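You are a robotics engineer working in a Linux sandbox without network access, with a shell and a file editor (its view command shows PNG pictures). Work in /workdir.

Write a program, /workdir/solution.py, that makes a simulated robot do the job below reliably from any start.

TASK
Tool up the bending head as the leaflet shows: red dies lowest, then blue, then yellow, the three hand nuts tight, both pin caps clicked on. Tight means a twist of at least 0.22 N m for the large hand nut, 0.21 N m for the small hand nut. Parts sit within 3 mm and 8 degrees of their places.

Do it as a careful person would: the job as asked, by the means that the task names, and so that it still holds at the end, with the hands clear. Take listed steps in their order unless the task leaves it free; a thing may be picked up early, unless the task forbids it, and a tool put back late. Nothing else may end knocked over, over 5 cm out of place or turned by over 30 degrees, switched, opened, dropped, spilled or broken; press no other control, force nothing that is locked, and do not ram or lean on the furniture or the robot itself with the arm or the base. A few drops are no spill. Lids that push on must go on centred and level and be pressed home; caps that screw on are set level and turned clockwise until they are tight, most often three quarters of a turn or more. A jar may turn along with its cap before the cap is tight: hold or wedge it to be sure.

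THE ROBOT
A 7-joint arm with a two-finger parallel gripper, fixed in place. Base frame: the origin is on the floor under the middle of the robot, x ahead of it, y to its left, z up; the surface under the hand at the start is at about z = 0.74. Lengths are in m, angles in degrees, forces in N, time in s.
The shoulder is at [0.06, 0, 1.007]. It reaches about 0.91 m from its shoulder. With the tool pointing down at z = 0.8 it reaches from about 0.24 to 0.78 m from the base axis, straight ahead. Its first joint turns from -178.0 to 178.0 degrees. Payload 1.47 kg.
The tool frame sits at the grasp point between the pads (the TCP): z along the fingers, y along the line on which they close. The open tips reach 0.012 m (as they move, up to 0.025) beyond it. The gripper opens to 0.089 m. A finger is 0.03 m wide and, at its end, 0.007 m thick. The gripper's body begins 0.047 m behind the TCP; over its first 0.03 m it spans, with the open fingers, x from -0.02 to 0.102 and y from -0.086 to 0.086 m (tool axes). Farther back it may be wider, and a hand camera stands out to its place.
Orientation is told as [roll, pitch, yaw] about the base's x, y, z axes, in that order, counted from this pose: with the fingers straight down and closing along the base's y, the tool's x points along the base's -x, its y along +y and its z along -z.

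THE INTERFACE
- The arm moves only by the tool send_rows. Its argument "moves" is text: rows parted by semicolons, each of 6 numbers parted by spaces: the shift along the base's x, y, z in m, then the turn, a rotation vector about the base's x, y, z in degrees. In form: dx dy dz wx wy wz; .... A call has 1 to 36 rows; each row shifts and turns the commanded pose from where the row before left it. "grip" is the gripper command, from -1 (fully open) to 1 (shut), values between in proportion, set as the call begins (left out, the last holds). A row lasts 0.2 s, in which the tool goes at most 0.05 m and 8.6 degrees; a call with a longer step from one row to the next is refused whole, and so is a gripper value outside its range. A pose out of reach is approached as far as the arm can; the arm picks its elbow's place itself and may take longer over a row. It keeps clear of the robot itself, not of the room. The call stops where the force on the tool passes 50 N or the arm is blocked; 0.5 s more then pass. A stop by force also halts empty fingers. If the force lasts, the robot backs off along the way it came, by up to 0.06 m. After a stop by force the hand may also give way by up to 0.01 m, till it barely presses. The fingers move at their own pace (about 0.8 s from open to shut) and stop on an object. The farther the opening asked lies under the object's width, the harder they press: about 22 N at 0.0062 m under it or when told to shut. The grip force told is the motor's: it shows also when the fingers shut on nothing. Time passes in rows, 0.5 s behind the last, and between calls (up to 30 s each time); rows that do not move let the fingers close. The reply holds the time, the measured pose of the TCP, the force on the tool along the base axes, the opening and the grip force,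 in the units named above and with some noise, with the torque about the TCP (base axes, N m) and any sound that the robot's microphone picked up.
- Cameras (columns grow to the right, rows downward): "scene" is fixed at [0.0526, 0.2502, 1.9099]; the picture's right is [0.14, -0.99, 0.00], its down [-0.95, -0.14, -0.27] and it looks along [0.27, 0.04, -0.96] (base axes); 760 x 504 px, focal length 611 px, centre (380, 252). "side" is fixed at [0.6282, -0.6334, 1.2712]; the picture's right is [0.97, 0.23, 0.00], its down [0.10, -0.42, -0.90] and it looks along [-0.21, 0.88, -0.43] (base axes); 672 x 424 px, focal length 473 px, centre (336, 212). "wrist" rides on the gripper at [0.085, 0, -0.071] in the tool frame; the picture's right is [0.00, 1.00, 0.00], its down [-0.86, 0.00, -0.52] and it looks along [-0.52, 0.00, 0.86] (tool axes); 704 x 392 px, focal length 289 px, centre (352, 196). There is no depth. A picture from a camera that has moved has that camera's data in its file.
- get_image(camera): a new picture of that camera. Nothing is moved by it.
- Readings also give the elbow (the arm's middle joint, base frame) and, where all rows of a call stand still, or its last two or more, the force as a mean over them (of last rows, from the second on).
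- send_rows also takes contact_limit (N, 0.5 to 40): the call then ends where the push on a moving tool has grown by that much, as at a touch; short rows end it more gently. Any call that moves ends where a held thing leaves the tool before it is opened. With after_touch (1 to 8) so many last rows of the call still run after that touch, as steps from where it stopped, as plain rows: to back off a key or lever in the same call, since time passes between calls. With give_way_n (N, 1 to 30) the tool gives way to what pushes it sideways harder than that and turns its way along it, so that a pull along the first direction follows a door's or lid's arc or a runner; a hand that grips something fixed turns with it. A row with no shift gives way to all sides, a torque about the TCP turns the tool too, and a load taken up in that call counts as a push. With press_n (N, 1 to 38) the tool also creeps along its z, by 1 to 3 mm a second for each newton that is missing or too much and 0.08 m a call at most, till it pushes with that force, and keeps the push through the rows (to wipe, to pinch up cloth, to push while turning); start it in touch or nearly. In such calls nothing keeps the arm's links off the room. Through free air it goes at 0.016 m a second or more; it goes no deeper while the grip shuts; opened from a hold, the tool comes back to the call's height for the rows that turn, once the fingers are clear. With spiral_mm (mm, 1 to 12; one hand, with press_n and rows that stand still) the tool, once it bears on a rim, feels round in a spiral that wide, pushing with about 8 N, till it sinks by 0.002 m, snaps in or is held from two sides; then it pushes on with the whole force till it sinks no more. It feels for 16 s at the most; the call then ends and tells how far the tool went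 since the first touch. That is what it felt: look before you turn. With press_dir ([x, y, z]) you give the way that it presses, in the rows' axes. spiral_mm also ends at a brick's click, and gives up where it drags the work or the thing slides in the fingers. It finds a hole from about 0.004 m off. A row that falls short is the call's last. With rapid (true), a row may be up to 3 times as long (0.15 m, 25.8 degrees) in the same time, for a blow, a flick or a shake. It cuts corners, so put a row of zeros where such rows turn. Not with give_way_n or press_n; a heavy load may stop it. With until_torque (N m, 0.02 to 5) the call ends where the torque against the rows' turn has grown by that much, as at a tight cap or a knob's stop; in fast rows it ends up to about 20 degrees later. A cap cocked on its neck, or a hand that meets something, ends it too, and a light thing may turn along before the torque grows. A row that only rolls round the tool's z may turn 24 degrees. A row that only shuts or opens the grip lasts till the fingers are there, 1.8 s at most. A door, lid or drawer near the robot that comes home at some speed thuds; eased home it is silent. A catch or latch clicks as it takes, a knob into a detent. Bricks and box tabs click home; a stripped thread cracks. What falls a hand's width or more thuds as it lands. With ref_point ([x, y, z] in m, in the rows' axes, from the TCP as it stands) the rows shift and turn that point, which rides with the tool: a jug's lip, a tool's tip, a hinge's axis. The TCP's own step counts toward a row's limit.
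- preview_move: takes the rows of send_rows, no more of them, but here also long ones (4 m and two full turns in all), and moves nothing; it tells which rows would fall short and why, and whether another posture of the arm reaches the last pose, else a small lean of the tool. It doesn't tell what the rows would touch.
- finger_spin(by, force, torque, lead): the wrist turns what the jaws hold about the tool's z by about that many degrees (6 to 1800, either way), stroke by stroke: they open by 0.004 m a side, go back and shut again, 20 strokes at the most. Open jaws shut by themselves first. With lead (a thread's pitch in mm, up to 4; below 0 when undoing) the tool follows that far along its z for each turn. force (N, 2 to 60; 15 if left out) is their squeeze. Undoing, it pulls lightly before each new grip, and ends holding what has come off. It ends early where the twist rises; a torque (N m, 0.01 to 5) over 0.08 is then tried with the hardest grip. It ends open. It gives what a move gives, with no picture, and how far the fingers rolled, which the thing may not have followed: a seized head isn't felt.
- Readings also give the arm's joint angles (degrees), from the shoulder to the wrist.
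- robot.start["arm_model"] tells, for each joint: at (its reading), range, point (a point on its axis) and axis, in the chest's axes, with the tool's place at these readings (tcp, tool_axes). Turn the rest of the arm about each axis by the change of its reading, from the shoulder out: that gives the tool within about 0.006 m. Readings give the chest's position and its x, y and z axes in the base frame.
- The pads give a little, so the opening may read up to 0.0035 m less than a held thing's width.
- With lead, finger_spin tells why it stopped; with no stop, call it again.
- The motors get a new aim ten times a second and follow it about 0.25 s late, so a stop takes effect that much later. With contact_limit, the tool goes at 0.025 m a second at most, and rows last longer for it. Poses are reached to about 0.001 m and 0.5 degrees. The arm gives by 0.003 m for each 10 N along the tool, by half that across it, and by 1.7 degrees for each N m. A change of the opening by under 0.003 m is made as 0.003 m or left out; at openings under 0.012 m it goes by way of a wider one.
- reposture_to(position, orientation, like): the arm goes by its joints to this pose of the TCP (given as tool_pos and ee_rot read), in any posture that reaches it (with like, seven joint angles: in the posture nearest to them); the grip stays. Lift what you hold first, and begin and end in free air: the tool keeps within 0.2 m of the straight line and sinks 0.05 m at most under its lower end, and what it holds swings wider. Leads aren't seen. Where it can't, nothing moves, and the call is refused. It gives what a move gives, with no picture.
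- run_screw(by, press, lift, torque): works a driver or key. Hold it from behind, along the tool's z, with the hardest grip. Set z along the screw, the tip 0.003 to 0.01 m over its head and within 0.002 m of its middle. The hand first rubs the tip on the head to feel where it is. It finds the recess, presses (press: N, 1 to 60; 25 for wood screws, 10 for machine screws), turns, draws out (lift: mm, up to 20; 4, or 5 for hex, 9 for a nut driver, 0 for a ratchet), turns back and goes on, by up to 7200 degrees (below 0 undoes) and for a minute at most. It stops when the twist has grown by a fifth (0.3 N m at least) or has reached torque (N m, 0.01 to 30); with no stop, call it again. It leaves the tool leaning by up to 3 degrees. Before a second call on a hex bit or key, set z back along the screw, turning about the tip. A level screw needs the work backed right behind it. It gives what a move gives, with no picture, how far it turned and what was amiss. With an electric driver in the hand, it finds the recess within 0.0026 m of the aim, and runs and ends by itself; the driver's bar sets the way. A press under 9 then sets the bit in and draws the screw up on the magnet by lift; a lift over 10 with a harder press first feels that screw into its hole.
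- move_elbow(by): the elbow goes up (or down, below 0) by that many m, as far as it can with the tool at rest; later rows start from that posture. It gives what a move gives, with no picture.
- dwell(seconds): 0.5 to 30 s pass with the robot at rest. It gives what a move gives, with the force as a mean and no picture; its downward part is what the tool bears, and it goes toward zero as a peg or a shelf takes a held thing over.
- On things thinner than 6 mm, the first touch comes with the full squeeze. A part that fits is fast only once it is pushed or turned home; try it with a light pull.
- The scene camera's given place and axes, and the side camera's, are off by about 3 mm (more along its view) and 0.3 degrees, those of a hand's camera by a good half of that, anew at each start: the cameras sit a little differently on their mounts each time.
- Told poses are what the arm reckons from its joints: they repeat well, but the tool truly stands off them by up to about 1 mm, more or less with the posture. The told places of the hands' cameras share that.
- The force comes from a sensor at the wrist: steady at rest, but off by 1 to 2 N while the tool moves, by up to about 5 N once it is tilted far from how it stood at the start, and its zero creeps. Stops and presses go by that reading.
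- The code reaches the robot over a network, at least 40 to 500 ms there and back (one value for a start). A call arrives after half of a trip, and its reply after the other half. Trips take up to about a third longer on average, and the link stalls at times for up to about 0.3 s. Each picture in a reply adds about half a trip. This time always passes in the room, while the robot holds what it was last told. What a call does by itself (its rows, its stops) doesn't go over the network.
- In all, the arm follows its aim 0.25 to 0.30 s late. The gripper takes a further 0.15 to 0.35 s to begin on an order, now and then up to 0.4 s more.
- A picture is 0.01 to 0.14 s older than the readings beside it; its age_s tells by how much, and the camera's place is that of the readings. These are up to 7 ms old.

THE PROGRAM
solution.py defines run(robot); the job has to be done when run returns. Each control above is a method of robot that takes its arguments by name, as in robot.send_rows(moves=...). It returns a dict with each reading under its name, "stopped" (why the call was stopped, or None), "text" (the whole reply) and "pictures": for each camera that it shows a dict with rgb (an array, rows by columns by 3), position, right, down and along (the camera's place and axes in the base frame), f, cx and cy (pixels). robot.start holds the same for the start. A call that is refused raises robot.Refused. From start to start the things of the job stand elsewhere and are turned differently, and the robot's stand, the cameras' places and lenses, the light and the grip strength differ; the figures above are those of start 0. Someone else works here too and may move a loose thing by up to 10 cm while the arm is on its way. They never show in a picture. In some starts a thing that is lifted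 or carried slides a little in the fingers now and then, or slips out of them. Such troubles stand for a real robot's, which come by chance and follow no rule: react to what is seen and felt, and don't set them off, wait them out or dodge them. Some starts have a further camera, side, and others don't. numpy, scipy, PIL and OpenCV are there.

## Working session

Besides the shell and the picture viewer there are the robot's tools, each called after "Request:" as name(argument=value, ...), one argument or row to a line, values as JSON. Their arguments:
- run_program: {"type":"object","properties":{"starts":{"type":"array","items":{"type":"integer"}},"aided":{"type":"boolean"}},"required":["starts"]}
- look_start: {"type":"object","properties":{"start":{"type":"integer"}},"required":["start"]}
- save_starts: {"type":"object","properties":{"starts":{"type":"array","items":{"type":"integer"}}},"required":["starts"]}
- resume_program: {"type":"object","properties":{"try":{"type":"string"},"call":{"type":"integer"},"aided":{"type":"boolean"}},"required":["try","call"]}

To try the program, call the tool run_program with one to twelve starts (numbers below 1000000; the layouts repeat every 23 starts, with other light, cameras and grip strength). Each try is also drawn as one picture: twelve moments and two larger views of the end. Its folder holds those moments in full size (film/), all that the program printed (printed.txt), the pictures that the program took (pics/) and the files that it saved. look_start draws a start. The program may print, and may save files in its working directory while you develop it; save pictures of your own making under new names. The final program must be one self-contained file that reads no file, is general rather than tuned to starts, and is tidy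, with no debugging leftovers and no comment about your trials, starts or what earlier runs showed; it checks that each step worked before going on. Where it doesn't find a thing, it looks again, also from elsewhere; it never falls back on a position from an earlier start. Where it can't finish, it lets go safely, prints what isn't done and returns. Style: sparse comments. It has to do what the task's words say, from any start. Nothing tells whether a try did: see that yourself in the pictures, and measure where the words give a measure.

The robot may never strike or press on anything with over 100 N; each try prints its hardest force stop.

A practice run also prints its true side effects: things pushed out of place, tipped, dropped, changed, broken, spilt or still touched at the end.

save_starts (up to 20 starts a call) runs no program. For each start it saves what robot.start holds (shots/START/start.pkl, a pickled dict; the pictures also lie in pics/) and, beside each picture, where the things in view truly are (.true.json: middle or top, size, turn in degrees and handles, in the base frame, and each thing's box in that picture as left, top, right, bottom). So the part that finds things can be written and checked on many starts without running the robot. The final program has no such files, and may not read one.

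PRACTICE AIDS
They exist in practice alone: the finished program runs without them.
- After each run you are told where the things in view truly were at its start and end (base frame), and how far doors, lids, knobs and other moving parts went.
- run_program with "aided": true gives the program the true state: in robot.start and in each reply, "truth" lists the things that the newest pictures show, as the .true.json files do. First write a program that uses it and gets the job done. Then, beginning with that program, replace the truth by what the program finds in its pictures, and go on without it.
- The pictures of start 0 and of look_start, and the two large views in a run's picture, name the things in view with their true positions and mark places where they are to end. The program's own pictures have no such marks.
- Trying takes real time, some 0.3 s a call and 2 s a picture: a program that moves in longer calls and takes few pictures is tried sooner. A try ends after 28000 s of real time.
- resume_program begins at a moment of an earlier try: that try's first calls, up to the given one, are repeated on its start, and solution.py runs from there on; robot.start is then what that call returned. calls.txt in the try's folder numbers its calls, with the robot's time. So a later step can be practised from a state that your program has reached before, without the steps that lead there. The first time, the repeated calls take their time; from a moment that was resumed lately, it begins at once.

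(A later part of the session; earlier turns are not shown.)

```bash
cd /workdir && ls && wc -l src/*.py dev/*.py && cat src/a_geom.py
```

```text
dev
pics
runs
shots
solution.py
src
start0
tmp
  303 src/a_geom.py
  124 src/b_arm.py
   97 src/c_vision.py
   76 dev/base.py
   11 dev/dbg.py
  101 dev/efit.py
  107 dev/exp1.py
   25 dev/f2.py
   32 dev/fithead.py
   62 dev/fitparts.py
   10 dev/mont.py
   27 dev/tri.py
  975 total
"""Tools up the bending head. Lengths are in mm and angles in degrees; poses are 4x4 matrices."""
import cv2
import numpy as np
from scipy.spatial.transform import Rotation


# ---------------------------------------------------------------- poses

def shift(x=0.0, y=0.0, z=0.0):
    T = np.eye(4)
    T[:3, 3] = x, y, z
    return T


def turn(x=0.0, y=0.0, z=0.0):
    T = np.eye(4)
    T[:3, :3] = cv2.Rodrigues(np.radians([x, y, z], dtype=float))[0]
    return T


def flat(x, y, z, yaw):
    return shift(x, y, z) @ turn(z=yaw)


def down(heading):
    """The tool pointing down, its camera side toward the heading."""
    return turn(z=heading) @ turn(x=180)


def inv(T):
    return np.linalg.inv(T)


def apply(T, points):
    return np.asarray(points, float) @ T[:3, :3].T + T[:3, 3]


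def rotvec(R):
    return Rotation.from_matrix(R[:3, :3]).as_rotvec(degrees=True)


def nudge(T, step):
    """Shift T and turn it about its own origin, both along the outer axes."""
    out = T.copy()
    out[:3, :3] = turn(*step[3:6])[:3, :3] @ T[:3, :3]
    out[:3, 3] += step[:3]
    return out


def between(A, B):
    """The step that nudges A onto B."""
    return np.r_[B[:3, 3] - A[:3, 3], rotvec(B[:3, :3] @ A[:3, :3].T)]


def wrap(angle, period=360.0):
    return (angle + period / 2) % period - period / 2


def bearing(v):
    return np.degrees(np.arctan2(v[1], v[0]))


def yaw_of(T):
    return bearing(T[:2, 0])


def tilt_of(T):
    return np.degrees(np.arccos(np.clip(T[2, 2], -1, 1)))


def unit(v):
    return v / (np.linalg.norm(v, axis=-1, keepdims=True) + 1e-12)


def rect(x0, x1, y0, y1):
    return np.array([(x0, y0), (x1, y0), (x1, y1), (x0, y1)], float)


def arc(x, y, r, n=16, start=0, stop=360):
    a = np.radians(start + (stop - start) * (np.arange(n) + 0.5) / n)
    return np.c_[x + r * np.cos(a), y + r * np.sin(a)]


def raised(points, z):
    return np.c_[points, np.full(len(points), float(z))]


# ---------------------------------------------------------------- shapes

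class Shape:
    """Edge samples to look for, colour probes, and convex solids that hide or obstruct."""

    def __init__(self):
        self.points, self.tangents = np.zeros((0, 3)), np.zeros((0, 3))
        self.radii = np.zeros(0)
        self.solids, self.corners, self.probes = [], [], []

    def add(self, points, tangents, radius=0.0):
        self.points = np.vstack([self.points, points])
        self.tangents = np.vstack([self.tangents, np.broadcast_to(unit(tangents), points.shape)])
        self.radii = np.r_[self.radii, np.full(len(points), radius)]

    def line(self, a, b, pitch=3.0, radius=0.0):
        a, b = np.array(a, float), np.array(b, float)
        n = max(1, int(np.linalg.norm(b - a) / pitch - 0.5))
        self.add(a + (b - a) * np.linspace(0, 1, n + 2)[1:-1, None], b - a, radius)

    def outline(self, polygon, z, pitch=3.0, closed=True):
        p = raised(np.array(polygon, float), z)
        for a, b in zip(p if closed else p[:-1], np.roll(p, -1, 0)):
            self.line(a, b, pitch)

    def curve(self, polygon, z):
        p = raised(polygon, z)
        self.add(p, np.roll(p, -1, 0) - np.roll(p, 1, 0))

    def circle(self, x, y, r, z, n=16, start=0, stop=360):
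        p = arc(0, 0, r, n, start, stop)
        self.add(raised(p + (x, y), z), raised(p[:, ::-1] * (-1, 1), 0))

    def uprights(self, polygon, z0, z1, pitch=6.0):
        for x, y in polygon:
            self.line((x, y, z0), (x, y, z1), pitch)

    def prism(self, polygon, z0, z1):
        p = np.array(polygon, float)
        n = unit((np.roll(p, -1, 0) - p)[:, ::-1] * (1, -1))
        self.solids.append((np.vstack([raised(n, 0), (0, 0, 1), (0, 0, -1)]), np.r_[(n * p).sum(1), z1, -z0]))
        self.corners.append(np.vstack([raised(p, z0), raised(p, z1)]))

    def rod(self, x, y, r, z0, z1, pitch=None):
        """A cylinder; with a pitch, its two silhouette lines are looked for too."""
        self.prism(arc(x, y, r), z0, z1)
        if pitch:
            for side in (-r, r):
                self.line((x, y, z0), (x, y, z1), pitch, side)

    def probe(self, colour, points, z, present=True):
        self.probes.append((colour, raised(np.array(points, float), z), present))

    def label(self, colour, x0, x1, y0, y1, z):
        self.outline(rect(x0, x1, y0, y1), z, 2.5)
        self.probe(colour, np.vstack([rect(x0 + m, x1 - m, y0 + m, y1 - m) for m in (3, 7)]), z)

    def hides(self, points, eye):
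        hidden = np.zeros(len(points), bool)
        for normals, offsets in self.solids:
            rate = (eye - points) @ normals.T
            room = offsets - 0.4 - points @ normals.T
            at = room / np.where(np.abs(rate) < 1e-9, 1e-9, rate)
            enter = np.where(rate <= -1e-9, at, 0).max(1)
            leave = np.where(rate > -1e-9, at, 1).min(1)
            hidden |= np.maximum(enter, 0) < np.minimum(leave, 1)
        return hidden

    def distance(self, points):
        """A lower bound on how far each point lies outside the solids."""
        return np.min([(points @ normals.T - offsets).max(1) for normals, offsets in self.solids], 0)


PLATE, STACK, BAR_TOP = 40.0, 118.0, 134.0
SPINDLE, DRIVE_HOLE, SQUARE_POST, TIE_POST = (0, 0), (-3, 33), (64, -7), (75, 55)
PINS = (12, -75), (68, -75)
SLOT = (-66, 23)
STUD_TOP, SQUARE_TOP, PIN_TOP, SLOT_TOP = 145.0, 128.0, 133.5, 121.0
THICKNESS = {"red": 30.0, "blue": 26.0, "yellow": 22.0}


def head_shape():
    """Origin under the spindle, x toward the square post, y toward the leaflet."""
    s = Shape()
    for box, z in ((rect(-128, 123.2, -103.3, 88.3), 8.5), (rect(-31.9, 101.7, -95.7, 75.7), PLATE),
                   (rect(-111.9, -32.4, -12.2, 58.1), 37.4)):
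        s.outline(box, z, 9)
        s.prism(box, 0, z)
    half = [(-101.6, 24), (-66.5, 24), (-66.5, 6.5), (-73.5, 6.5), (-73.5, 14.5), (-82.2, 14.5)]
    holder = np.array(half + [(x, -y) for x, y in half[::-1]]) + (0, 23)
    s.outline(holder, 120.5, 4)
    s.uprights(holder[[0, 1, 2, 9, 10, 11]], PLATE, 118, 8)
    for box in ((-101.6, -82.2, -1, 47), (-101.6, -66.5, 37.5, 47), (-101.6, -66.5, -1, 8.5),
                (-73.5, -66.5, 29.5, 47), (-73.5, -66.5, -1, 16.5)):
        s.prism(rect(*box), 0, 120.5)
    s.rod(*SPINDLE, 7.95, PLATE, 131.5, 6)
    s.rod(*TIE_POST, 12.9, PLATE, 118.2, 6)
    s.circle(*TIE_POST, 12.9, 118.2, 24)
    s.rod(*TIE_POST, 7.95, STACK, 131.5)
    for post in (SPINDLE, TIE_POST):
        s.circle(*post, 7.95, 131.5)
        s.circle(*post, 4, 144.6)
        s.rod(*post, 4.2, 131, 144.6)
    square = rect(-4.7, 4.7, -4.7, 4.7) + SQUARE_POST
    s.uprights(square, PLATE, 116.8)
    s.prism(square, PLATE, 116.8)
    s.rod(*SQUARE_POST, 2.2, 116, 127.6)
    s.circle(*SQUARE_POST, 1.95, 127.6, 8)
    for pin in PINS:
        s.rod(*pin, 3.92, PLATE, 131.7, 6)
        s.circle(*pin, 2.5, 133.2, 8)
    s.circle(*DRIVE_HOLE, 4.85, PLATE)
    s.probe("orange", np.vstack([rect(-97, -87, 4, 42), rect(-96, -88, 16, 30)]), 120.5)
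    s.probe("orange", rect(-55, -40, -6, 52), 37.4)
    s.probe("orange", np.vstack([rect(-110, -50, -85, -45), rect(10, 90, -50, 30)]), 24, False)
    return s


def bend_shape(colour):
    s, h = Shape(), THICKNESS[colour]
    s.circle(0, 0, 25.5, h, 48)
    s.circle(0, 0, 14, h, 28)
    s.circle(0, 0, 9.4, h, 12)
    s.circle(0, 0, 28, h, 30, 185, 425)
    s.outline([(8.1, 27), (8.1, 44.1), (-28, 44.1), (-28, 0)], h, 2, closed=False)
    s.circle(*DRIVE_HOLE, 4.2, h)
    s.rod(0, 0, 28, 0, h)
    s.prism(rect(-28, 8, 0, 44), 0, h)
    s.probe(colour, arc(0, 0, 20, 12), h)
    s.probe(colour, arc(0, 0, 8, 6), h, False)
    return s


def clamp_shape(colour):
    s, h = Shape(), THICKNESS[colour]
    half = [(29.7, 20.85), (0, 20.85), (0, 5.9), (-8.3, 5.9), (-8.3, 11.85), (-15.95, 11.85)]
    s.outline(half + [(x, -y) for x, y in half[::-1]], h, 2)
    s.label(colour, 4.85, 24.9, -17, 17, h)
    for box in ((0, 30, -21, 21), (-9, 1, -6, 6), (-16, -8.3, -12, 12)):
        s.prism(rect(*box), 0, h)
    s.probe(colour, np.vstack([rect(0, 30, -10, 10), rect(10, 20, -22, 22)]), h, False)
    return s


def wiper_shape(colour):
    s, h = Shape(), THICKNESS[colour]
    body = [(-50, -21), (21, -21), (21, 11), (-18, 11)]
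    s.outline(body, h)
    s.outline(rect(-5.25, 5.25, -5.25, 5.25), h, 2)
    s.label(colour, -26, -9, -18, 1, h)
    s.prism(body, 0, h)
    s.probe("brass", [(-36, -16), (-31, -12), (0, -15), (8, -11), (16, -16), (15, -3), (15, 6), (-12, 6)], h)
    return s


def pressure_shape(colour):
    s, h = Shape(), THICKNESS[colour]
    s.outline(rect(-44.9, 44.9, -11, 20.9), h, 4)
    for x in (-28, 28):
        s.circle(x, 0, 4.5, h)
    s.label(colour, -19, 19, -7, 17, h)
    s.prism(rect(-45, 45, -11, 21), 0, h)
    s.probe(colour, np.vstack([rect(-25, 25, 9, 16), rect(-39, 39, -5, 15)]), h, False)
    return s


def bar_shape():
    s = Shape()
    s.outline(rect(-61.3, 61.3, -13.9, 13.9), 16, 4)
    for x in (-46.5, 46.5):
        s.circle(x, 0, 8.5, 16, 24)
    s.prism(rect(-61.5, 61.5, -14, 14), 0, 16)
    s.probe("orange", np.vstack([rect(-x, x, -8, 8) for x in (10, 22, 33)]), 16)
    return s


def drive_pin_shape():
    """Origin at the tip."""
    s = Shape()
    s.circle(0, 0, 8.7, 107.4, 24)
    s.circle(0, 0, 8.95, 86.5, 24)
    s.rod(0, 0, 8.95, 86.5, 106.5, 2.5)
    s.rod(0, 0, 3.96, 36, 86.5, 2.5)
    s.rod(0, 0, 3.96, 0, 36)
    s.probe("green", arc(0, 0, 4.5, 8), 108)
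    return s


def stand_shape():
    s, box = Shape(), rect(-24.9, 24.9, -24.9, 24.9)
    s.outline(box, 40, 4)
    s.outline(box, 0, 4)
    s.uprights(box, 0, 40)
    s.prism(box, 0, 40)
    s.probe("dark", rect(-17, 17, -17, 17), 40)
    return s


def nut_shape(colour, radius, lobe, boss):
    s, a = Shape(), np.radians(np.arange(60) * 6 + 3)
    ring = np.c_[np.cos(a), np.sin(a)]
    s.curve(ring * (radius + lobe * np.cos(6 * a))[:, None], 26.5)
    s.curve(ring * (radius + 0.8 + lobe * np.cos(6 * a))[:, None], 14.6)
    s.rod(0, 0, radius - lobe + 0.8, 14.6, 26.5)
    s.rod(0, 0, boss, 0, 14.6)
    s.probe(colour, arc(0, 0, radius - 4.5, 12), 26.5)
    return s


def cap_shape():
    s = Shape()
    s.circle(0, 0, 8.7, 20, 32)
    s.circle(0, 0, 8.8, 0.5, 24)
    s.rod(0, 0, 9, 0, 20, 2.5)
    s.probe("dark", arc(0, 0, 4.5, 8), 20)
    return s
```

```bash
cd /workdir && cat src/b_arm.py src/c_vision.py
```

```text
# ---------------------------------------------------------------- the arm

FULL_OPENING = 88.7
SHOULDER = np.array([60.0, 0.0, 1007.0])
LENS = shift(85, 0, -71) @ turn(y=-31.1) @ turn(z=90)


def tip_depth(opening):
    """How far the finger tips reach beyond the TCP."""
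    return float(np.interp(opening, [0, 22, 33, 44, 56, 67, 78, 89], [24.5, 24.8, 24.4, 23.5, 21.8, 19.4, 16.2, 12.2]))


def finger_boxes(opening):
    """Corners of the boxes that make up both fingers, in the tool frame."""
    tip, face = tip_depth(opening), opening / 2
    slices = (0, 7, 0, 7), (17, 7, 0, 10.5), (38, 10.5, 0, 12), (44, 16, -1, 16), (52, 20, -4, 20), (72, 38, -10, 38)
    boxes = []
    for side in (-1, 1):
        for (z0, _, in0, out0), (z1, out1, in1, _) in zip(slices, slices[1:]):
            boxes.append(np.array([(x, side * (face + y), tip - z) for x in (-15, 15)
                                   for y, z in ((in0, z0), (out0, z0), (in1, z1), (out1, z1))]))
    return boxes


class Kinematics:
    def __init__(self, start):
        model, chest = start["arm_model"], np.array(start["chest position"])
        self.zero, self.limits = np.array(model["at"]), np.array(model["range"])
        self.points, self.axes = (np.array(model["point"]) + chest) * 1000, unit(np.array(model["axis"]))
        self.tool = shift(*(np.array(model["tcp"]) + chest) * 1000)
        self.tool[:3, :3] = Rotation.from_matrix(np.array(model["tool_axes"]).T).as_matrix()

    def forward(self, joints):
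        T, axes, points = np.eye(4), [], []
        for axis, point, angle in zip(self.axes, self.points, joints - self.zero):
            axes.append(T[:3, :3] @ axis)
            points.append(apply(T, point))
            T = T @ shift(*point) @ turn(*axis * angle) @ shift(*-point)
        return T @ self.tool, np.array(axes), np.array(points)

    def solve(self, T, roll_limit=160):
        """Joint angles with the elbow upright, or None if the pose is not comfortably in reach."""
        side = bearing(T[:3, 3] - 200 * T[:3, 2] - SHOULDER)
        joints = np.array([side, 20, 0, 80, 0, 60, wrap(side - bearing(T[:2, 1]) - 90)])
        for _ in range(40):
            at, axes, points = self.forward(joints)
            error = between(at, T) * (1, 1, 1, 5, 5, 5)
            if np.abs(error).max() < 0.2:
                joints[6] = wrap(joints[6])
                return joints if joints[3] > 32 and abs(joints[6]) <= roll_limit else None
            J = np.vstack([np.radians(np.cross(axes, at[:3, 3] - points)).T, 5 * axes.T])
            J[:, 2] = 0
            step = J.T @ np.linalg.solve(J @ J.T + 0.01 * np.eye(6), error)
            joints = joints + step * min(1, 20 / np.abs(step).max())
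            joints[:6] = np.clip(joints[:6], self.limits[:6, 0] + 4, self.limits[:6, 1] - 4)
        return None


class Arm:
    """Keeps track of the commanded pose, which the rows count from, beside the measured one."""

    def __init__(self, robot):
        self.robot, self.kinematics = robot, Kinematics(robot.start)
        self.read(robot.start)
        self.aim = self.pose

    def read(self, reply):
        self.reply = reply
        self.pose = shift(*np.array(reply["tool_pos"]) * 1000)
        self.pose[:3, :3] = (Rotation.from_euler("xyz", reply["ee_rot"], degrees=True).as_matrix()
                             @ np.diag([-1.0, 1, -1]))
        self.opening = reply["gripper_width"] * 1000
        self.force = np.array(reply["ft_force"])
        self.joints = np.array(reply["joint angles"])
        return not reply["stopped"]

    def rows(self, steps, **options):
        text = ";".join(" ".join("%.6f" % v for v in np.r_[s[:3] / 1000, s[3:]]) for s in np.array(steps, float))
        return self.read(self.robot.send_rows(moves=text, **options))

    def follow(self, poses, **options):
        """One row to each pose; False if the call was stopped."""
        for i in range(0, len(poses), 36):
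            path = [self.aim] + list(poses[i:i + 36])
            if not self.rows([between(a, b) for a, b in zip(path, path[1:])], **options):
                self.aim = self.stopped_on(path)
                return False
            self.aim = path[-1]
        return True

    def stopped_on(self, path):
        best = self.pose, 3.0
        for a, b in zip(path, path[1:]):
            step = between(a, b)
            share = (self.pose - a)[:3, 3] @ step[:3] / (step[:3] @ step[:3] + 1e-9)
            at = nudge(a, step * np.clip(share, 0, 1))
            gap = np.linalg.norm(between(at, self.pose))
            if gap < best[1]:
                best = at, gap
        return best[0]

    def line(self, T, pace=30.0, **options):
        step = between(self.aim, T)
        n = int(np.ceil(max(np.linalg.norm(step[:3]) / pace, np.linalg.norm(step[3:]) / 7, 1)))
        return self.follow([nudge(self.aim, step * k / n) for k in range(1, n + 1)], **options)

    def feel(self, T, limit, pace=5.0):
        """Go toward T gently; False if something was touched on the way."""
        return self.line(T, pace, contact_limit=limit)

    def rise(self, dz, pace=30.0):
        return self.line(shift(z=dz) @ self.aim, pace)

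    def jump(self, T, joints):
        angles = Rotation.from_matrix(T[:3, :3] @ np.diag([-1.0, 1, -1])).as_euler("xyz", degrees=True)
        done = self.read(self.robot.reposture_to(position=(T[:3, 3] / 1000).tolist(), orientation=angles.tolist(),
                                                 like=joints.tolist()))
        self.aim = T if done else self.pose
        return done

    def grip(self, opening):
        self.rows([np.zeros(6)], grip=float(np.clip(1 - 2 * opening / FULL_OPENING, -1, 1)))


# ---------------------------------------------------------------- pictures

class View:
    """A picture with its camera's pose (x right, y down, z along)."""

    def __init__(self, picture, tool=None, opening=None):
        self.rgb, self.f = picture["rgb"], picture["f"]
        self.centre = np.array([picture["cx"], picture["cy"]]) - 0.5
        self.pose = shift(*np.array(picture["position"]) * 1000)
        self.pose[:3, :3] = Rotation.from_matrix(np.c_[picture["right"], picture["down"], picture["along"]]).as_matrix()
        self.image = cv2.GaussianBlur(self.rgb.astype(np.float32), (0, 0), 0.6)
        self.tool = tool
        self.blocked = np.ones(self.rgb.shape[:2], np.uint8)
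        self.blocked[3:-3, 3:-3] = 0
        if tool is not None:
            for box in finger_boxes(opening):
                hull = cv2.convexHull(self.pixels(apply(inv(LENS), box)).round().astype(np.int32))
                cv2.fillConvexPoly(self.blocked, hull, 1)
            self.blocked = cv2.dilate(self.blocked, np.ones((7, 7), np.uint8))

    def pixels(self, seen):
        return seen[..., :2] / np.maximum(seen[..., 2:], 1) * self.f + self.centre

    def project(self, points):
        return self.pixels(apply(inv(self.pose), points))

    def on_plane(self, pixel, z):
        ray = self.pose[:3, :3] @ np.r_[(np.array(pixel) - self.centre) / self.f, 1]
        return self.pose[:3, 3] + ray * (z - self.pose[2, 3]) / min(ray[2], -1e-3)

    def open_at(self, pixels):
        u, v = np.clip(pixels.round(), 0, np.array(self.blocked.shape[::-1]) - 1).astype(int).T
        return self.blocked[v, u] == 0

    def samples(self, shape, T, others=()):
        """The shape's visible edge samples: points in its own frame, pixels, directions in the picture."""
        eye = apply(inv(T), self.pose[:3, 3])
        across = unit(raised((shape.points - eye)[:, 1::-1] * (-1, 1), 0))
        points = shape.points + across * shape.radii[:, None]
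        pixels = self.project(apply(T, points))
        along = unit(self.project(apply(T, points + 0.1 * shape.tangents)) - pixels)
        seen = self.open_at(pixels) & ~shape.hides(points, eye)
        for other, at in others:
            seen &= ~other.hides(apply(inv(at) @ T, points), apply(inv(at), self.pose[:3, 3]))
        return points[seen], pixels[seen], along[seen]

    def edges(self, pixels, along, reach):
        """For each sample the likeliest edge across it: place, normal and strength."""
        normal = along[:, ::-1] * (-1, 1)
        steps = np.arange(-reach - 1, reach + 1.01, 0.5)
        grid = pixels[:, None] + steps[:, None] * normal[:, None]
        profile = sum(cv2.remap(self.image, (grid + k * along[:, None]).astype(np.float32), None, cv2.INTER_CUBIC,
                                borderMode=cv2.BORDER_REPLICATE) for k in (-1, 0, 1)) / 3
        slope = np.linalg.norm(profile[:, 2:] - profile[:, :-2], axis=2)
        inner, steps = slope[:, 1:-1], steps[2:-2]
        merit = inner * ((inner >= slope[:, 2:]) & (inner >= slope[:, :-2])) * np.exp(-(steps / reach) ** 2)
        row, best = np.arange(len(pixels)), merit.argmax(1)
        a, b, c = (slope[row, best + k] for k in range(3))
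        offset = steps[best] + np.clip(0.25 * (a - c) / np.minimum(a - 2 * b + c, -1e-6), -0.5, 0.5)
        return pixels + offset[:, None] * normal, normal, np.where(merit.max(1) > 0, b, 0)


def align(shape, T, views, freedom, reaches=(4, 3, 2, 1.5, 1.5), others=(), lens_freedom=None):
    """Fit the shape's pose to the edges in the views; freedom is the prior spread along the outer axes.

    Returns the pose, the share of samples that lie on an edge, and the step found for the camera's mount.
    """
    spread = np.maximum(np.r_[freedom, np.zeros(6) if lens_freedom is None else lens_freedom], 1e-9)
    free, x, share = np.flatnonzero(spread > 1e-6), np.zeros(12), 0.0
    for reach in reaches:
        found = []
        for view in views:
            mounted = view.pose
            view.pose = mounted @ nudge(np.eye(4), x[6:])
            points, pixels, along = view.samples(shape, nudge(T, x), others)
            view.pose = mounted
            if len(points):
                found.append((view, points, *view.edges(pixels, along, reach)))
        if sum(len(f[1]) for f in found) < 12:
            return T, 0.0, np.zeros(6)
        strength = np.concatenate([f[4] for f in found])

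        def misfit(x):
            pose, lens = nudge(T, x), nudge(np.eye(4), x[6:])
            return np.concatenate([((view.pixels(apply(inv(view.pose @ lens) @ pose, points)) - at) * normal).sum(1)
                                   for view, points, at, normal, _ in found])

        for _ in range(3):
            r = misfit(x)
            J = np.array([(misfit(x + 0.01 * np.eye(12)[k]) - r) / 0.01 for k in free]).T
            weight = np.clip((strength - 4) / 16, 0, 1) ** 2 / (1 + (r / max(0.3, reach / 4)) ** 2)
            prior = 1 / spread[free] ** 2
            x[free] -= np.linalg.solve(J.T * weight @ J + np.diag(prior), J.T * weight @ r + prior * x[free])
        share = float(np.mean((np.abs(misfit(x)) < 0.8) & (strength > 5)))
    return nudge(T, x), share, x[6:]
```

```bash
cd /workdir && cat dev/exp1.py dev/dbg.py dev/mont.py dev/base.py
```

```text
import sys; sys.path.insert(0,'/workdir/dev')
from dbg import *
np.set_printoptions(precision=2,suppress=True,linewidth=200)
class X:
    def __init__(s,robot):
        s.r=robot; s.a=Arm(robot); s.lens=nudge(np.eye(4),np.array([-0.61,-0.35,-1.83,.01,.01,-.06])); s.n=0
        s.head=flat(423.79,353.78,739.9,-45.09); s.hs=head_shape(); s.raw=[]
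    def view(s,tag=''):
        r=s.r.get_image(camera='wrist'); P=r['pictures']['wrist']; s.truth=r.get('truth')
        if 'tool_pos' in r: s.a.read(r)
        elif s.n==0: print('get_image keys',list(r))
        s.raw.append((tag,P,s.a.pose,s.a.opening))
        v=View(P,s.a.pose,s.a.opening); v.pose=v.pose@s.lens; return v
    def save(s,v,items,tag):
        cv2.imwrite('%03d_%s.jpg'%(s.n,tag),overlay(v,items,1.5)); s.n+=1
    def show(s,t):
        a=s.a; r=a.reply
        print('  ',t,'tcp',apply(inv(s.head),a.pose[:3,3]),'err',between(a.aim,a.pose),'F',a.force,'M',r['torque'],'w %.1f'%a.opening,r['grasp_force'],(r['stopped'] or '')[:60],[l for l in r['text'].split('\n')[12:] if not l.startswith(('stopped in','chest'))])
    def travel(s,T,top=975):
        a=s.a
        def over(T):
            U=shift(z=max(0,top-T[2,3]))@T
            for k in range(20):
                q=a.kinematics.solve(U,172)
                if q is not None: return U,q
                U=shift(*(-8*unit(U[:2,3]-SHOULDER[:2])))@U
            raise Exception('no ik')
        if a.aim[2,3]<top-1: a.line(over(a.aim)[0])
        U,q=over(T)
        a.jump(U,q); a.line(T)
    def pick(s,shape,T,grasps,width,tag,margin=14):
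        a=s.a
        def cost(G):
            q=a.kinematics.solve(shift(z=40)@T@G,172); return 999 if q is None else abs(q[6])
        G=min(grasps,key=cost)
        a.grip(width+margin)
        s.travel(shift(z=40)@T@G)
        v=s.view(tag+' pre'); T2,sc,_=align(shape,T,[v],(5,5,0,0,0,5),(8,5,3,2,1.5,1.5)); s.save(v,[(shape,T2)],tag+'_pre')
        print(tag,'look',between(T,T2),sc); T=T2
        a.line(shift(z=25)@T@G); a.feel(T@G,6); s.show('down'); a.grip(0); s.show('shut')
        H=inv(a.pose)@T
        H1=s.inhand(shape,H,tag+' table')
        a.rise(20,10); a.rows([np.zeros(6)]*3); s.show('lifted')
        return H1
    def inhand(s,shape,H,tag,fr=(2,2,2,3,3,3)):
        v=s.view(tag); T=s.a.pose@H
        T2,sc,_=align(shape,T,[v],fr,(8,5,3,2,1.5,1.5)); s.save(v,[(shape,T2)],tag.replace(' ','_'))
        H2=inv(s.a.pose)@T2; print('  ',tag,'in hand',between(H,H2),'%.2f'%sc); return H2
    def put(s,shape,H,seat,entry,floor,tag,width):
        a=s.a; goal=s.head@seat
        up=entry-seat[2,3]
        s.travel(shift(z=up+12)@goal@inv(H))
        H=s.inhand(shape,H,tag+' hover')
        end=goal@inv(H); print('   seated tcp',apply(inv(s.head),end[:3,3]))
        a.line(shift(z=up+3)@end); s.show('above')
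        low=shift(z=max(-1.5,s.head[2,3]+floor-end[2,3]))@end
        ok=a.feel(low,8,3); s.show('in %s'%ok)
        print('   part at',between(goal,a.pose@H))
        H2=s.inhand(shape,H,tag+' low')
        a.grip(width+7); s.show('open'); a.feel(shift(z=max(30,s.head[2,3]+175-a.aim[2,3]))@a.aim,8); s.show('out')
        v=s.view(tag+' seated'); T2,sc,_=align(shape,goal,[v],(2,2,2,0,0,4),(8,5,3,2,1.5,1.5),[(s.hs,s.head)]); s.save(v,[(shape,T2),(s.hs,s.head,[(shape,T2)])],tag.replace(' ','_')+'_seated')
        print('   SEATED',between(seat,inv(s.head)@T2),sc)
        return inv(s.head)@T2
    def square(s,shape,seat,z):
        a=s.a; goal=s.head@seat
        a.grip(54)
        T=goal@shift(-10,45,z-14+tip_depth(36))@down(90)
        s.travel(shift(z=80)@T); a.feel(T,6); s.show('tab'); a.grip(0); s.show('tab shut'); a.grip(46); a.feel(shift(0,0,30)@T,6)
        v=s.view('tab'); T2,sc,_=align(shape,goal,[v],(2,2,2,0,0,4),(8,5,3,2,1.5,1.5),[(s.hs,s.head)]); s.save(v,[(shape,T2)],'tab')
        print('   SQUARED',between(seat,inv(s.head)@T2),sc)
def run(robot):
    x=X(robot); a=x.a
    TR={t['name']:t for t in robot.start['truth']}
    def tp(n,o):
        t=TR[n]; return flat(t['centre'][0]*1000,t['centre'][1]*1000,t['foot_top_z'][0]*1000,t['yaw'])@shift(*o)
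    sizes=dict(red='large',blue='medium',yellow='small')
    try:
        z=40
        for c in sizes:
            h=THICKNESS[c]; sh=bend_shape(c)
            H=x.pick(sh,tp(sizes[c]+' bend die',(0,-7.5)),[shift(0,4,h-16+tip_depth(56))@down(90)],56,'bend '+c)
            last=x.put(sh,H,shift(0,0,z),STUD_TOP,101,'bend '+c,56)
            if abs(yaw_of(last))>0.7: x.square(sh,shift(0,0,z),h)
            z+=h
        sh=drive_pin_shape()
        H=x.pick(sh,tp('drive pin',(0,0)),[shift(0,0,108-18+tip_depth(18))@down(k) for k in range(0,360,15)],18,'pin')
        a.rise(40)
        hd=bearing(inv(H)[:2,0])
        x.put(sh,H,last@shift(-3,33,22-86.5)@turn(z=90-hd),STACK,0,'pin',18)
        z=40
        for c in sizes:
            h=THICKNESS[c]; sh=clamp_shape(c)
            H=x.pick(sh,tp(sizes[c]+' clamp die',(-7,0)),[shift(18.8,0,h-15+tip_depth(42))@down(k) for k in (0,180)],42,'clamp '+c)
            x.put(sh,H,shift(-66,23,z),SLOT_TOP,77 if inv(H)[0,0]<0 else 101,'clamp '+c,42); z+=h
        z=40
        for c in sizes:
            h=THICKNESS[c]; sh=wiper_shape(c)
            H=x.pick(sh,tp(sizes[c]+' wiper die',(14.5,5)),[shift(0,-5,h-15+tip_depth(32))@down(k) for k in (0,180)],32,'wiper '+c)
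            x.put(sh,H,shift(64,-7,z),SQUARE_TOP,84 if inv(H)[0,0]>0 else 101,'wiper '+c,32); z+=h
        z=40
        for c in sizes:
            h=THICKNESS[c]; sh=pressure_shape(c)
            H=x.pick(sh,tp(sizes[c]+' pressure die',(0,-5)),[shift(0,5,h-15+tip_depth(32))@down(k) for k in (0,180)],32,'pressure '+c)
            x.put(sh,H,shift(40,-75,z),PIN_TOP,94,'pressure '+c,32); z+=h
    finally:
        pickle.dump(x.raw,open('raw.pkl','wb'))
import cv2,numpy as np,pickle
def overlay(view,items,k=2,box=None):
    im=cv2.resize(cv2.cvtColor(view.rgb,cv2.COLOR_RGB2BGR),None,fx=k,fy=k,interpolation=cv2.INTER_CUBIC)
    for it in items:
        _,uv,d=view.samples(*it)
        for u,t in zip(uv,d):
            a=((u+.5-t*.6)*k-.5)*16;b=((u+.5+t*.6)*k-.5)*16
            cv2.line(im,tuple(a.astype(int)),tuple(b.astype(int)),(0,255,0),1,cv2.LINE_AA,4)
    if box is not None:
        x0,y0,x1,y1=(np.array(box)*k).astype(int); im=im[max(y0,0):y1,max(x0,0):x1]
    return im
import cv2,numpy as np,pickle,sys
def mont(ims,cols,out):
    ims=list(ims)
    h=max(i.shape[0] for i in ims); w=max(i.shape[1] for i in ims)
    ims=[cv2.copyMakeBorder(i,0,h-i.shape[0],0,w-i.shape[1],0) for i in ims]
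    while len(ims)%cols: ims.append(ims[0]*0)
    cv2.imwrite(out,np.vstack([np.hstack(ims[i:i+cols]) for i in range(0,len(ims),cols)]))
def bgr(P): return cv2.cvtColor(P['rgb'],cv2.COLOR_RGB2BGR)
def lab(im,t):
    im=np.ascontiguousarray(im); cv2.putText(im,str(t),(4,16),0,0.55,(0,255,255),1); return im
import numpy as np, cv2, pickle, os, sys, time
from scipy.spatial.transform import Rotation as Rot
R0=np.diag([-1.,1,-1])
def rot_of(r): return Rot.from_euler('xyz',r['ee_rot'],degrees=True).as_matrix()@R0
def Rz(a): return Rot.from_euler('z',a,degrees=True).as_matrix()
def Ry(a): return Rot.from_euler('y',a,degrees=True).as_matrix()
def Rx(a): return Rot.from_euler('x',a,degrees=True).as_matrix()
CAM=np.array([0.085,0,-0.071])
class Arm:
    def __init__(s,robot):
        s.r=robot; s.last=robot.start; s.n=0; s.shots=[]
    @property
    def p(s): return np.array(s.last['tool_pos'])
    @property
    def R(s): return rot_of(s.last)
    def go(s,p,R=None,step=0.04,**kw):
        R=s.R if R is None else R
        d=np.array(p)-s.p; w=Rot.from_matrix(R@s.R.T).as_rotvec(degrees=True)
        n=int(max(1,np.ceil(np.linalg.norm(d)/step),np.ceil(np.linalg.norm(w)/8)))
        row=' '.join('%.5f'%v for v in np.r_[d,w]/n)
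        s.last=s.r.send_rows(moves=';'.join([row]*n),**kw)
        return s.last
    def pic(s,cam='wrist',tag=''):
        r=s.r.get_image(camera=cam)
        P=dict(r['pictures'][cam]); P['tag']=tag; P['tool_pos']=s.last['tool_pos']; P['ee_rot']=s.last['ee_rot']; P['cam']=cam
        P['truth']=r.get('truth')
        s.shots.append(P); return P
    def look(s,target,dist,az,tilt,tag=''):
        # az: azimuth of viewing direction; tilt: view angle from straight down
        R=Rz(az)@Ry(-(tilt-31.1))@R0
        al=R@np.array([-0.5168,0,0.8561])
        p=np.array(target)-dist*al-R@CAM
        s.go(p,R)
        print(tag,np.round(s.p-p,4),s.last['joint angles'],s.last['stopped'])
        return s.pic('wrist',tag)
    def dump(s):
        pickle.dump(s.shots,open('shots.pkl','wb'))
def back(P,u,v,z):
    d=P['along']+(u-P['cx'])/P['f']*P['right']+(v-P['cy'])/P['f']*P['down']
    return P['position']+d*(z-P['position'][2])/d[2]
def proj(P,X):
    d=np.asarray(X)-P['position']; z=d@P['along']
    return np.stack([P['cx']+P['f']*(d@P['right'])/z,P['cy']+P['f']*(d@P['down'])/z],-1)
class Kin:
    def __init__(s,st):
        m=st['arm_model']; s.q0=np.array(m['at']); s.pt=np.array(m['point'])+st['chest position']; s.ax=np.array(m['axis'])
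        s.ax/=np.linalg.norm(s.ax,axis=1)[:,None]
        s.tcp=np.array(m['tcp'])+st['chest position']; s.T=np.array(m['tool_axes']).T; s.lim=np.array(m['range'])
    def fk(s,q):
        R=np.eye(3); t=np.zeros(3); A=[];P=[]
        for i in range(7):
            a=R@s.ax[i]; p=R@s.pt[i]+t; A.append(a);P.append(p)
            Q=cv2.Rodrigues(a*np.radians(q[i]-s.q0[i]))[0]
            R=Q@R; t=Q@(t-p)+p
        return R@s.tcp+t,R@s.T,np.array(A),np.array(P)
    def ik(s,p,R):
        az=np.degrees(np.arctan2(p[1],p[0]-0.06)); yaw=np.degrees(np.arctan2(-R[0,1],R[1,1]))
        q=np.array([az,20,0,80,0,80,(az-yaw)%360-180.])
        for it in range(80):
            x,Q,A,P=s.fk(q)
            e=np.r_[p-x,0.3*cv2.Rodrigues(R@Q.T)[0].ravel()]
            J=np.vstack([np.cross(A,x-P).T,0.3*A.T]); J[:,2]=0
            if np.abs(e).max()<1e-4: break
            dq=np.degrees(J.T@np.linalg.solve(J@J.T+1e-4*np.eye(6),e))
            q=np.clip(q+dq*min(1,20/np.abs(dq).max()),s.lim[:,0]+2,s.lim[:,1]-2)
        return q,np.abs(e).max()
def euler(R): return Rot.from_matrix(R@R0).as_euler('xyz',degrees=True)
def jump(a,K,p,R):
    q,e=K.ik(np.array(p),R)
    if e>1e-3: print('no ik',p,e); return False
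    try: a.last=a.r.reposture_to(position=[float(v) for v in p],orientation=[float(v) for v in euler(R)],like=[float(v) for v in q])
    except a.r.Refused as ex: print('refused',ex); return False
    return True
def view_pose(target,dist,az,tilt):
    R=Rz(az)@Ry(-(tilt-31.1))@R0
    return np.array(target)-dist*(R@np.array([-0.5168,0,0.8561]))-R@CAM,R
```

View /workdir/start0/pics/000_scene.png

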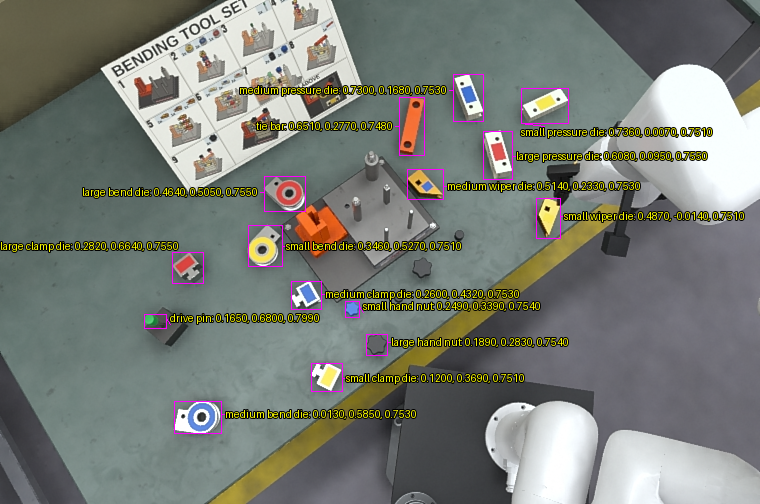

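```bash
cd /workdir && ls runs runs/007_start0 | head -120; ls tmp | head -80; ls shots/0 shots/0/*
```

```text
runs:
003_start0
004_start0
005_start0
006_start0
007_start0

runs/007_start0:
000_bend red_pre.jpg
001_bend_red_table.jpg
002_bend_red_hover.jpg
003_bend_red_low.jpg
004_bend_red_seated.jpg
005_tab.jpg
006_bend blue_pre.jpg
007_bend_blue_table.jpg
008_bend_blue_hover.jpg
009_bend_blue_low.jpg
010_bend_blue_seated.jpg
011_tab.jpg
012_bend yellow_pre.jpg
013_bend_yellow_table.jpg
014_bend_yellow_hover.jpg
015_bend_yellow_low.jpg
016_bend_yellow_seated.jpg
017_tab.jpg
018_pin_pre.jpg
019_pin_table.jpg
020_pin_hover.jpg
021_pin_low.jpg
022_pin_seated.jpg
023_clamp red_pre.jpg
024_clamp_red_table.jpg
025_clamp_red_hover.jpg
026_clamp_red_low.jpg
027_clamp_red_seated.jpg
028_clamp blue_pre.jpg
029_clamp_blue_table.jpg
030_clamp_blue_hover.jpg
031_clamp_blue_low.jpg
032_clamp_blue_seated.jpg
033_clamp yellow_pre.jpg
034_clamp_yellow_table.jpg
035_clamp_yellow_hover.jpg
036_clamp_yellow_low.jpg
037_clamp_yellow_seated.jpg
038_wiper red_pre.jpg
039_wiper_red_table.jpg
040_wiper_red_hover.jpg
041_wiper_red_low.jpg
042_wiper_red_seated.jpg
043_wiper blue_pre.jpg
044_wiper_blue_table.jpg
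045_wiper_blue_hover.jpg
046_wiper_blue_low.jpg
047_wiper_blue_seated.jpg
048_wiper yellow_pre.jpg
049_wiper_yellow_table.jpg
050_wiper_yellow_hover.jpg
051_wiper_yellow_low.jpg
052_wiper_yellow_seated.jpg
053_pressure red_pre.jpg
054_pressure_red_table.jpg
055_pressure_red_hover.jpg
056_pressure_red_low.jpg
057_pressure_red_seated.jpg
058_pressure blue_pre.jpg
059_pressure_blue_table.jpg
060_pressure_blue_hover.jpg
061_pressure_blue_low.jpg
062_pressure_blue_seated.jpg
063_pressure yellow_pre.jpg
064_pressure_yellow_table.jpg
065_pressure_yellow_hover.jpg
066_pressure_yellow_low.jpg
067_pressure_yellow_seated.jpg
calls.txt
film
film.png
pics
printed.txt
raw.pkl
solution.py
a.png
b.png
head.pkl
head2.pkl
m0.png
m1.png
m2.png
z.png
shots/0/start.pkl

shots/0:
pics
start.pkl

shots/0/pics:
000_scene.json
000_scene.png
000_scene.true.json
000_side.json
000_side.png
000_side.true.json
000_wrist.json
000_wrist.png
000_wrist.true.json
```

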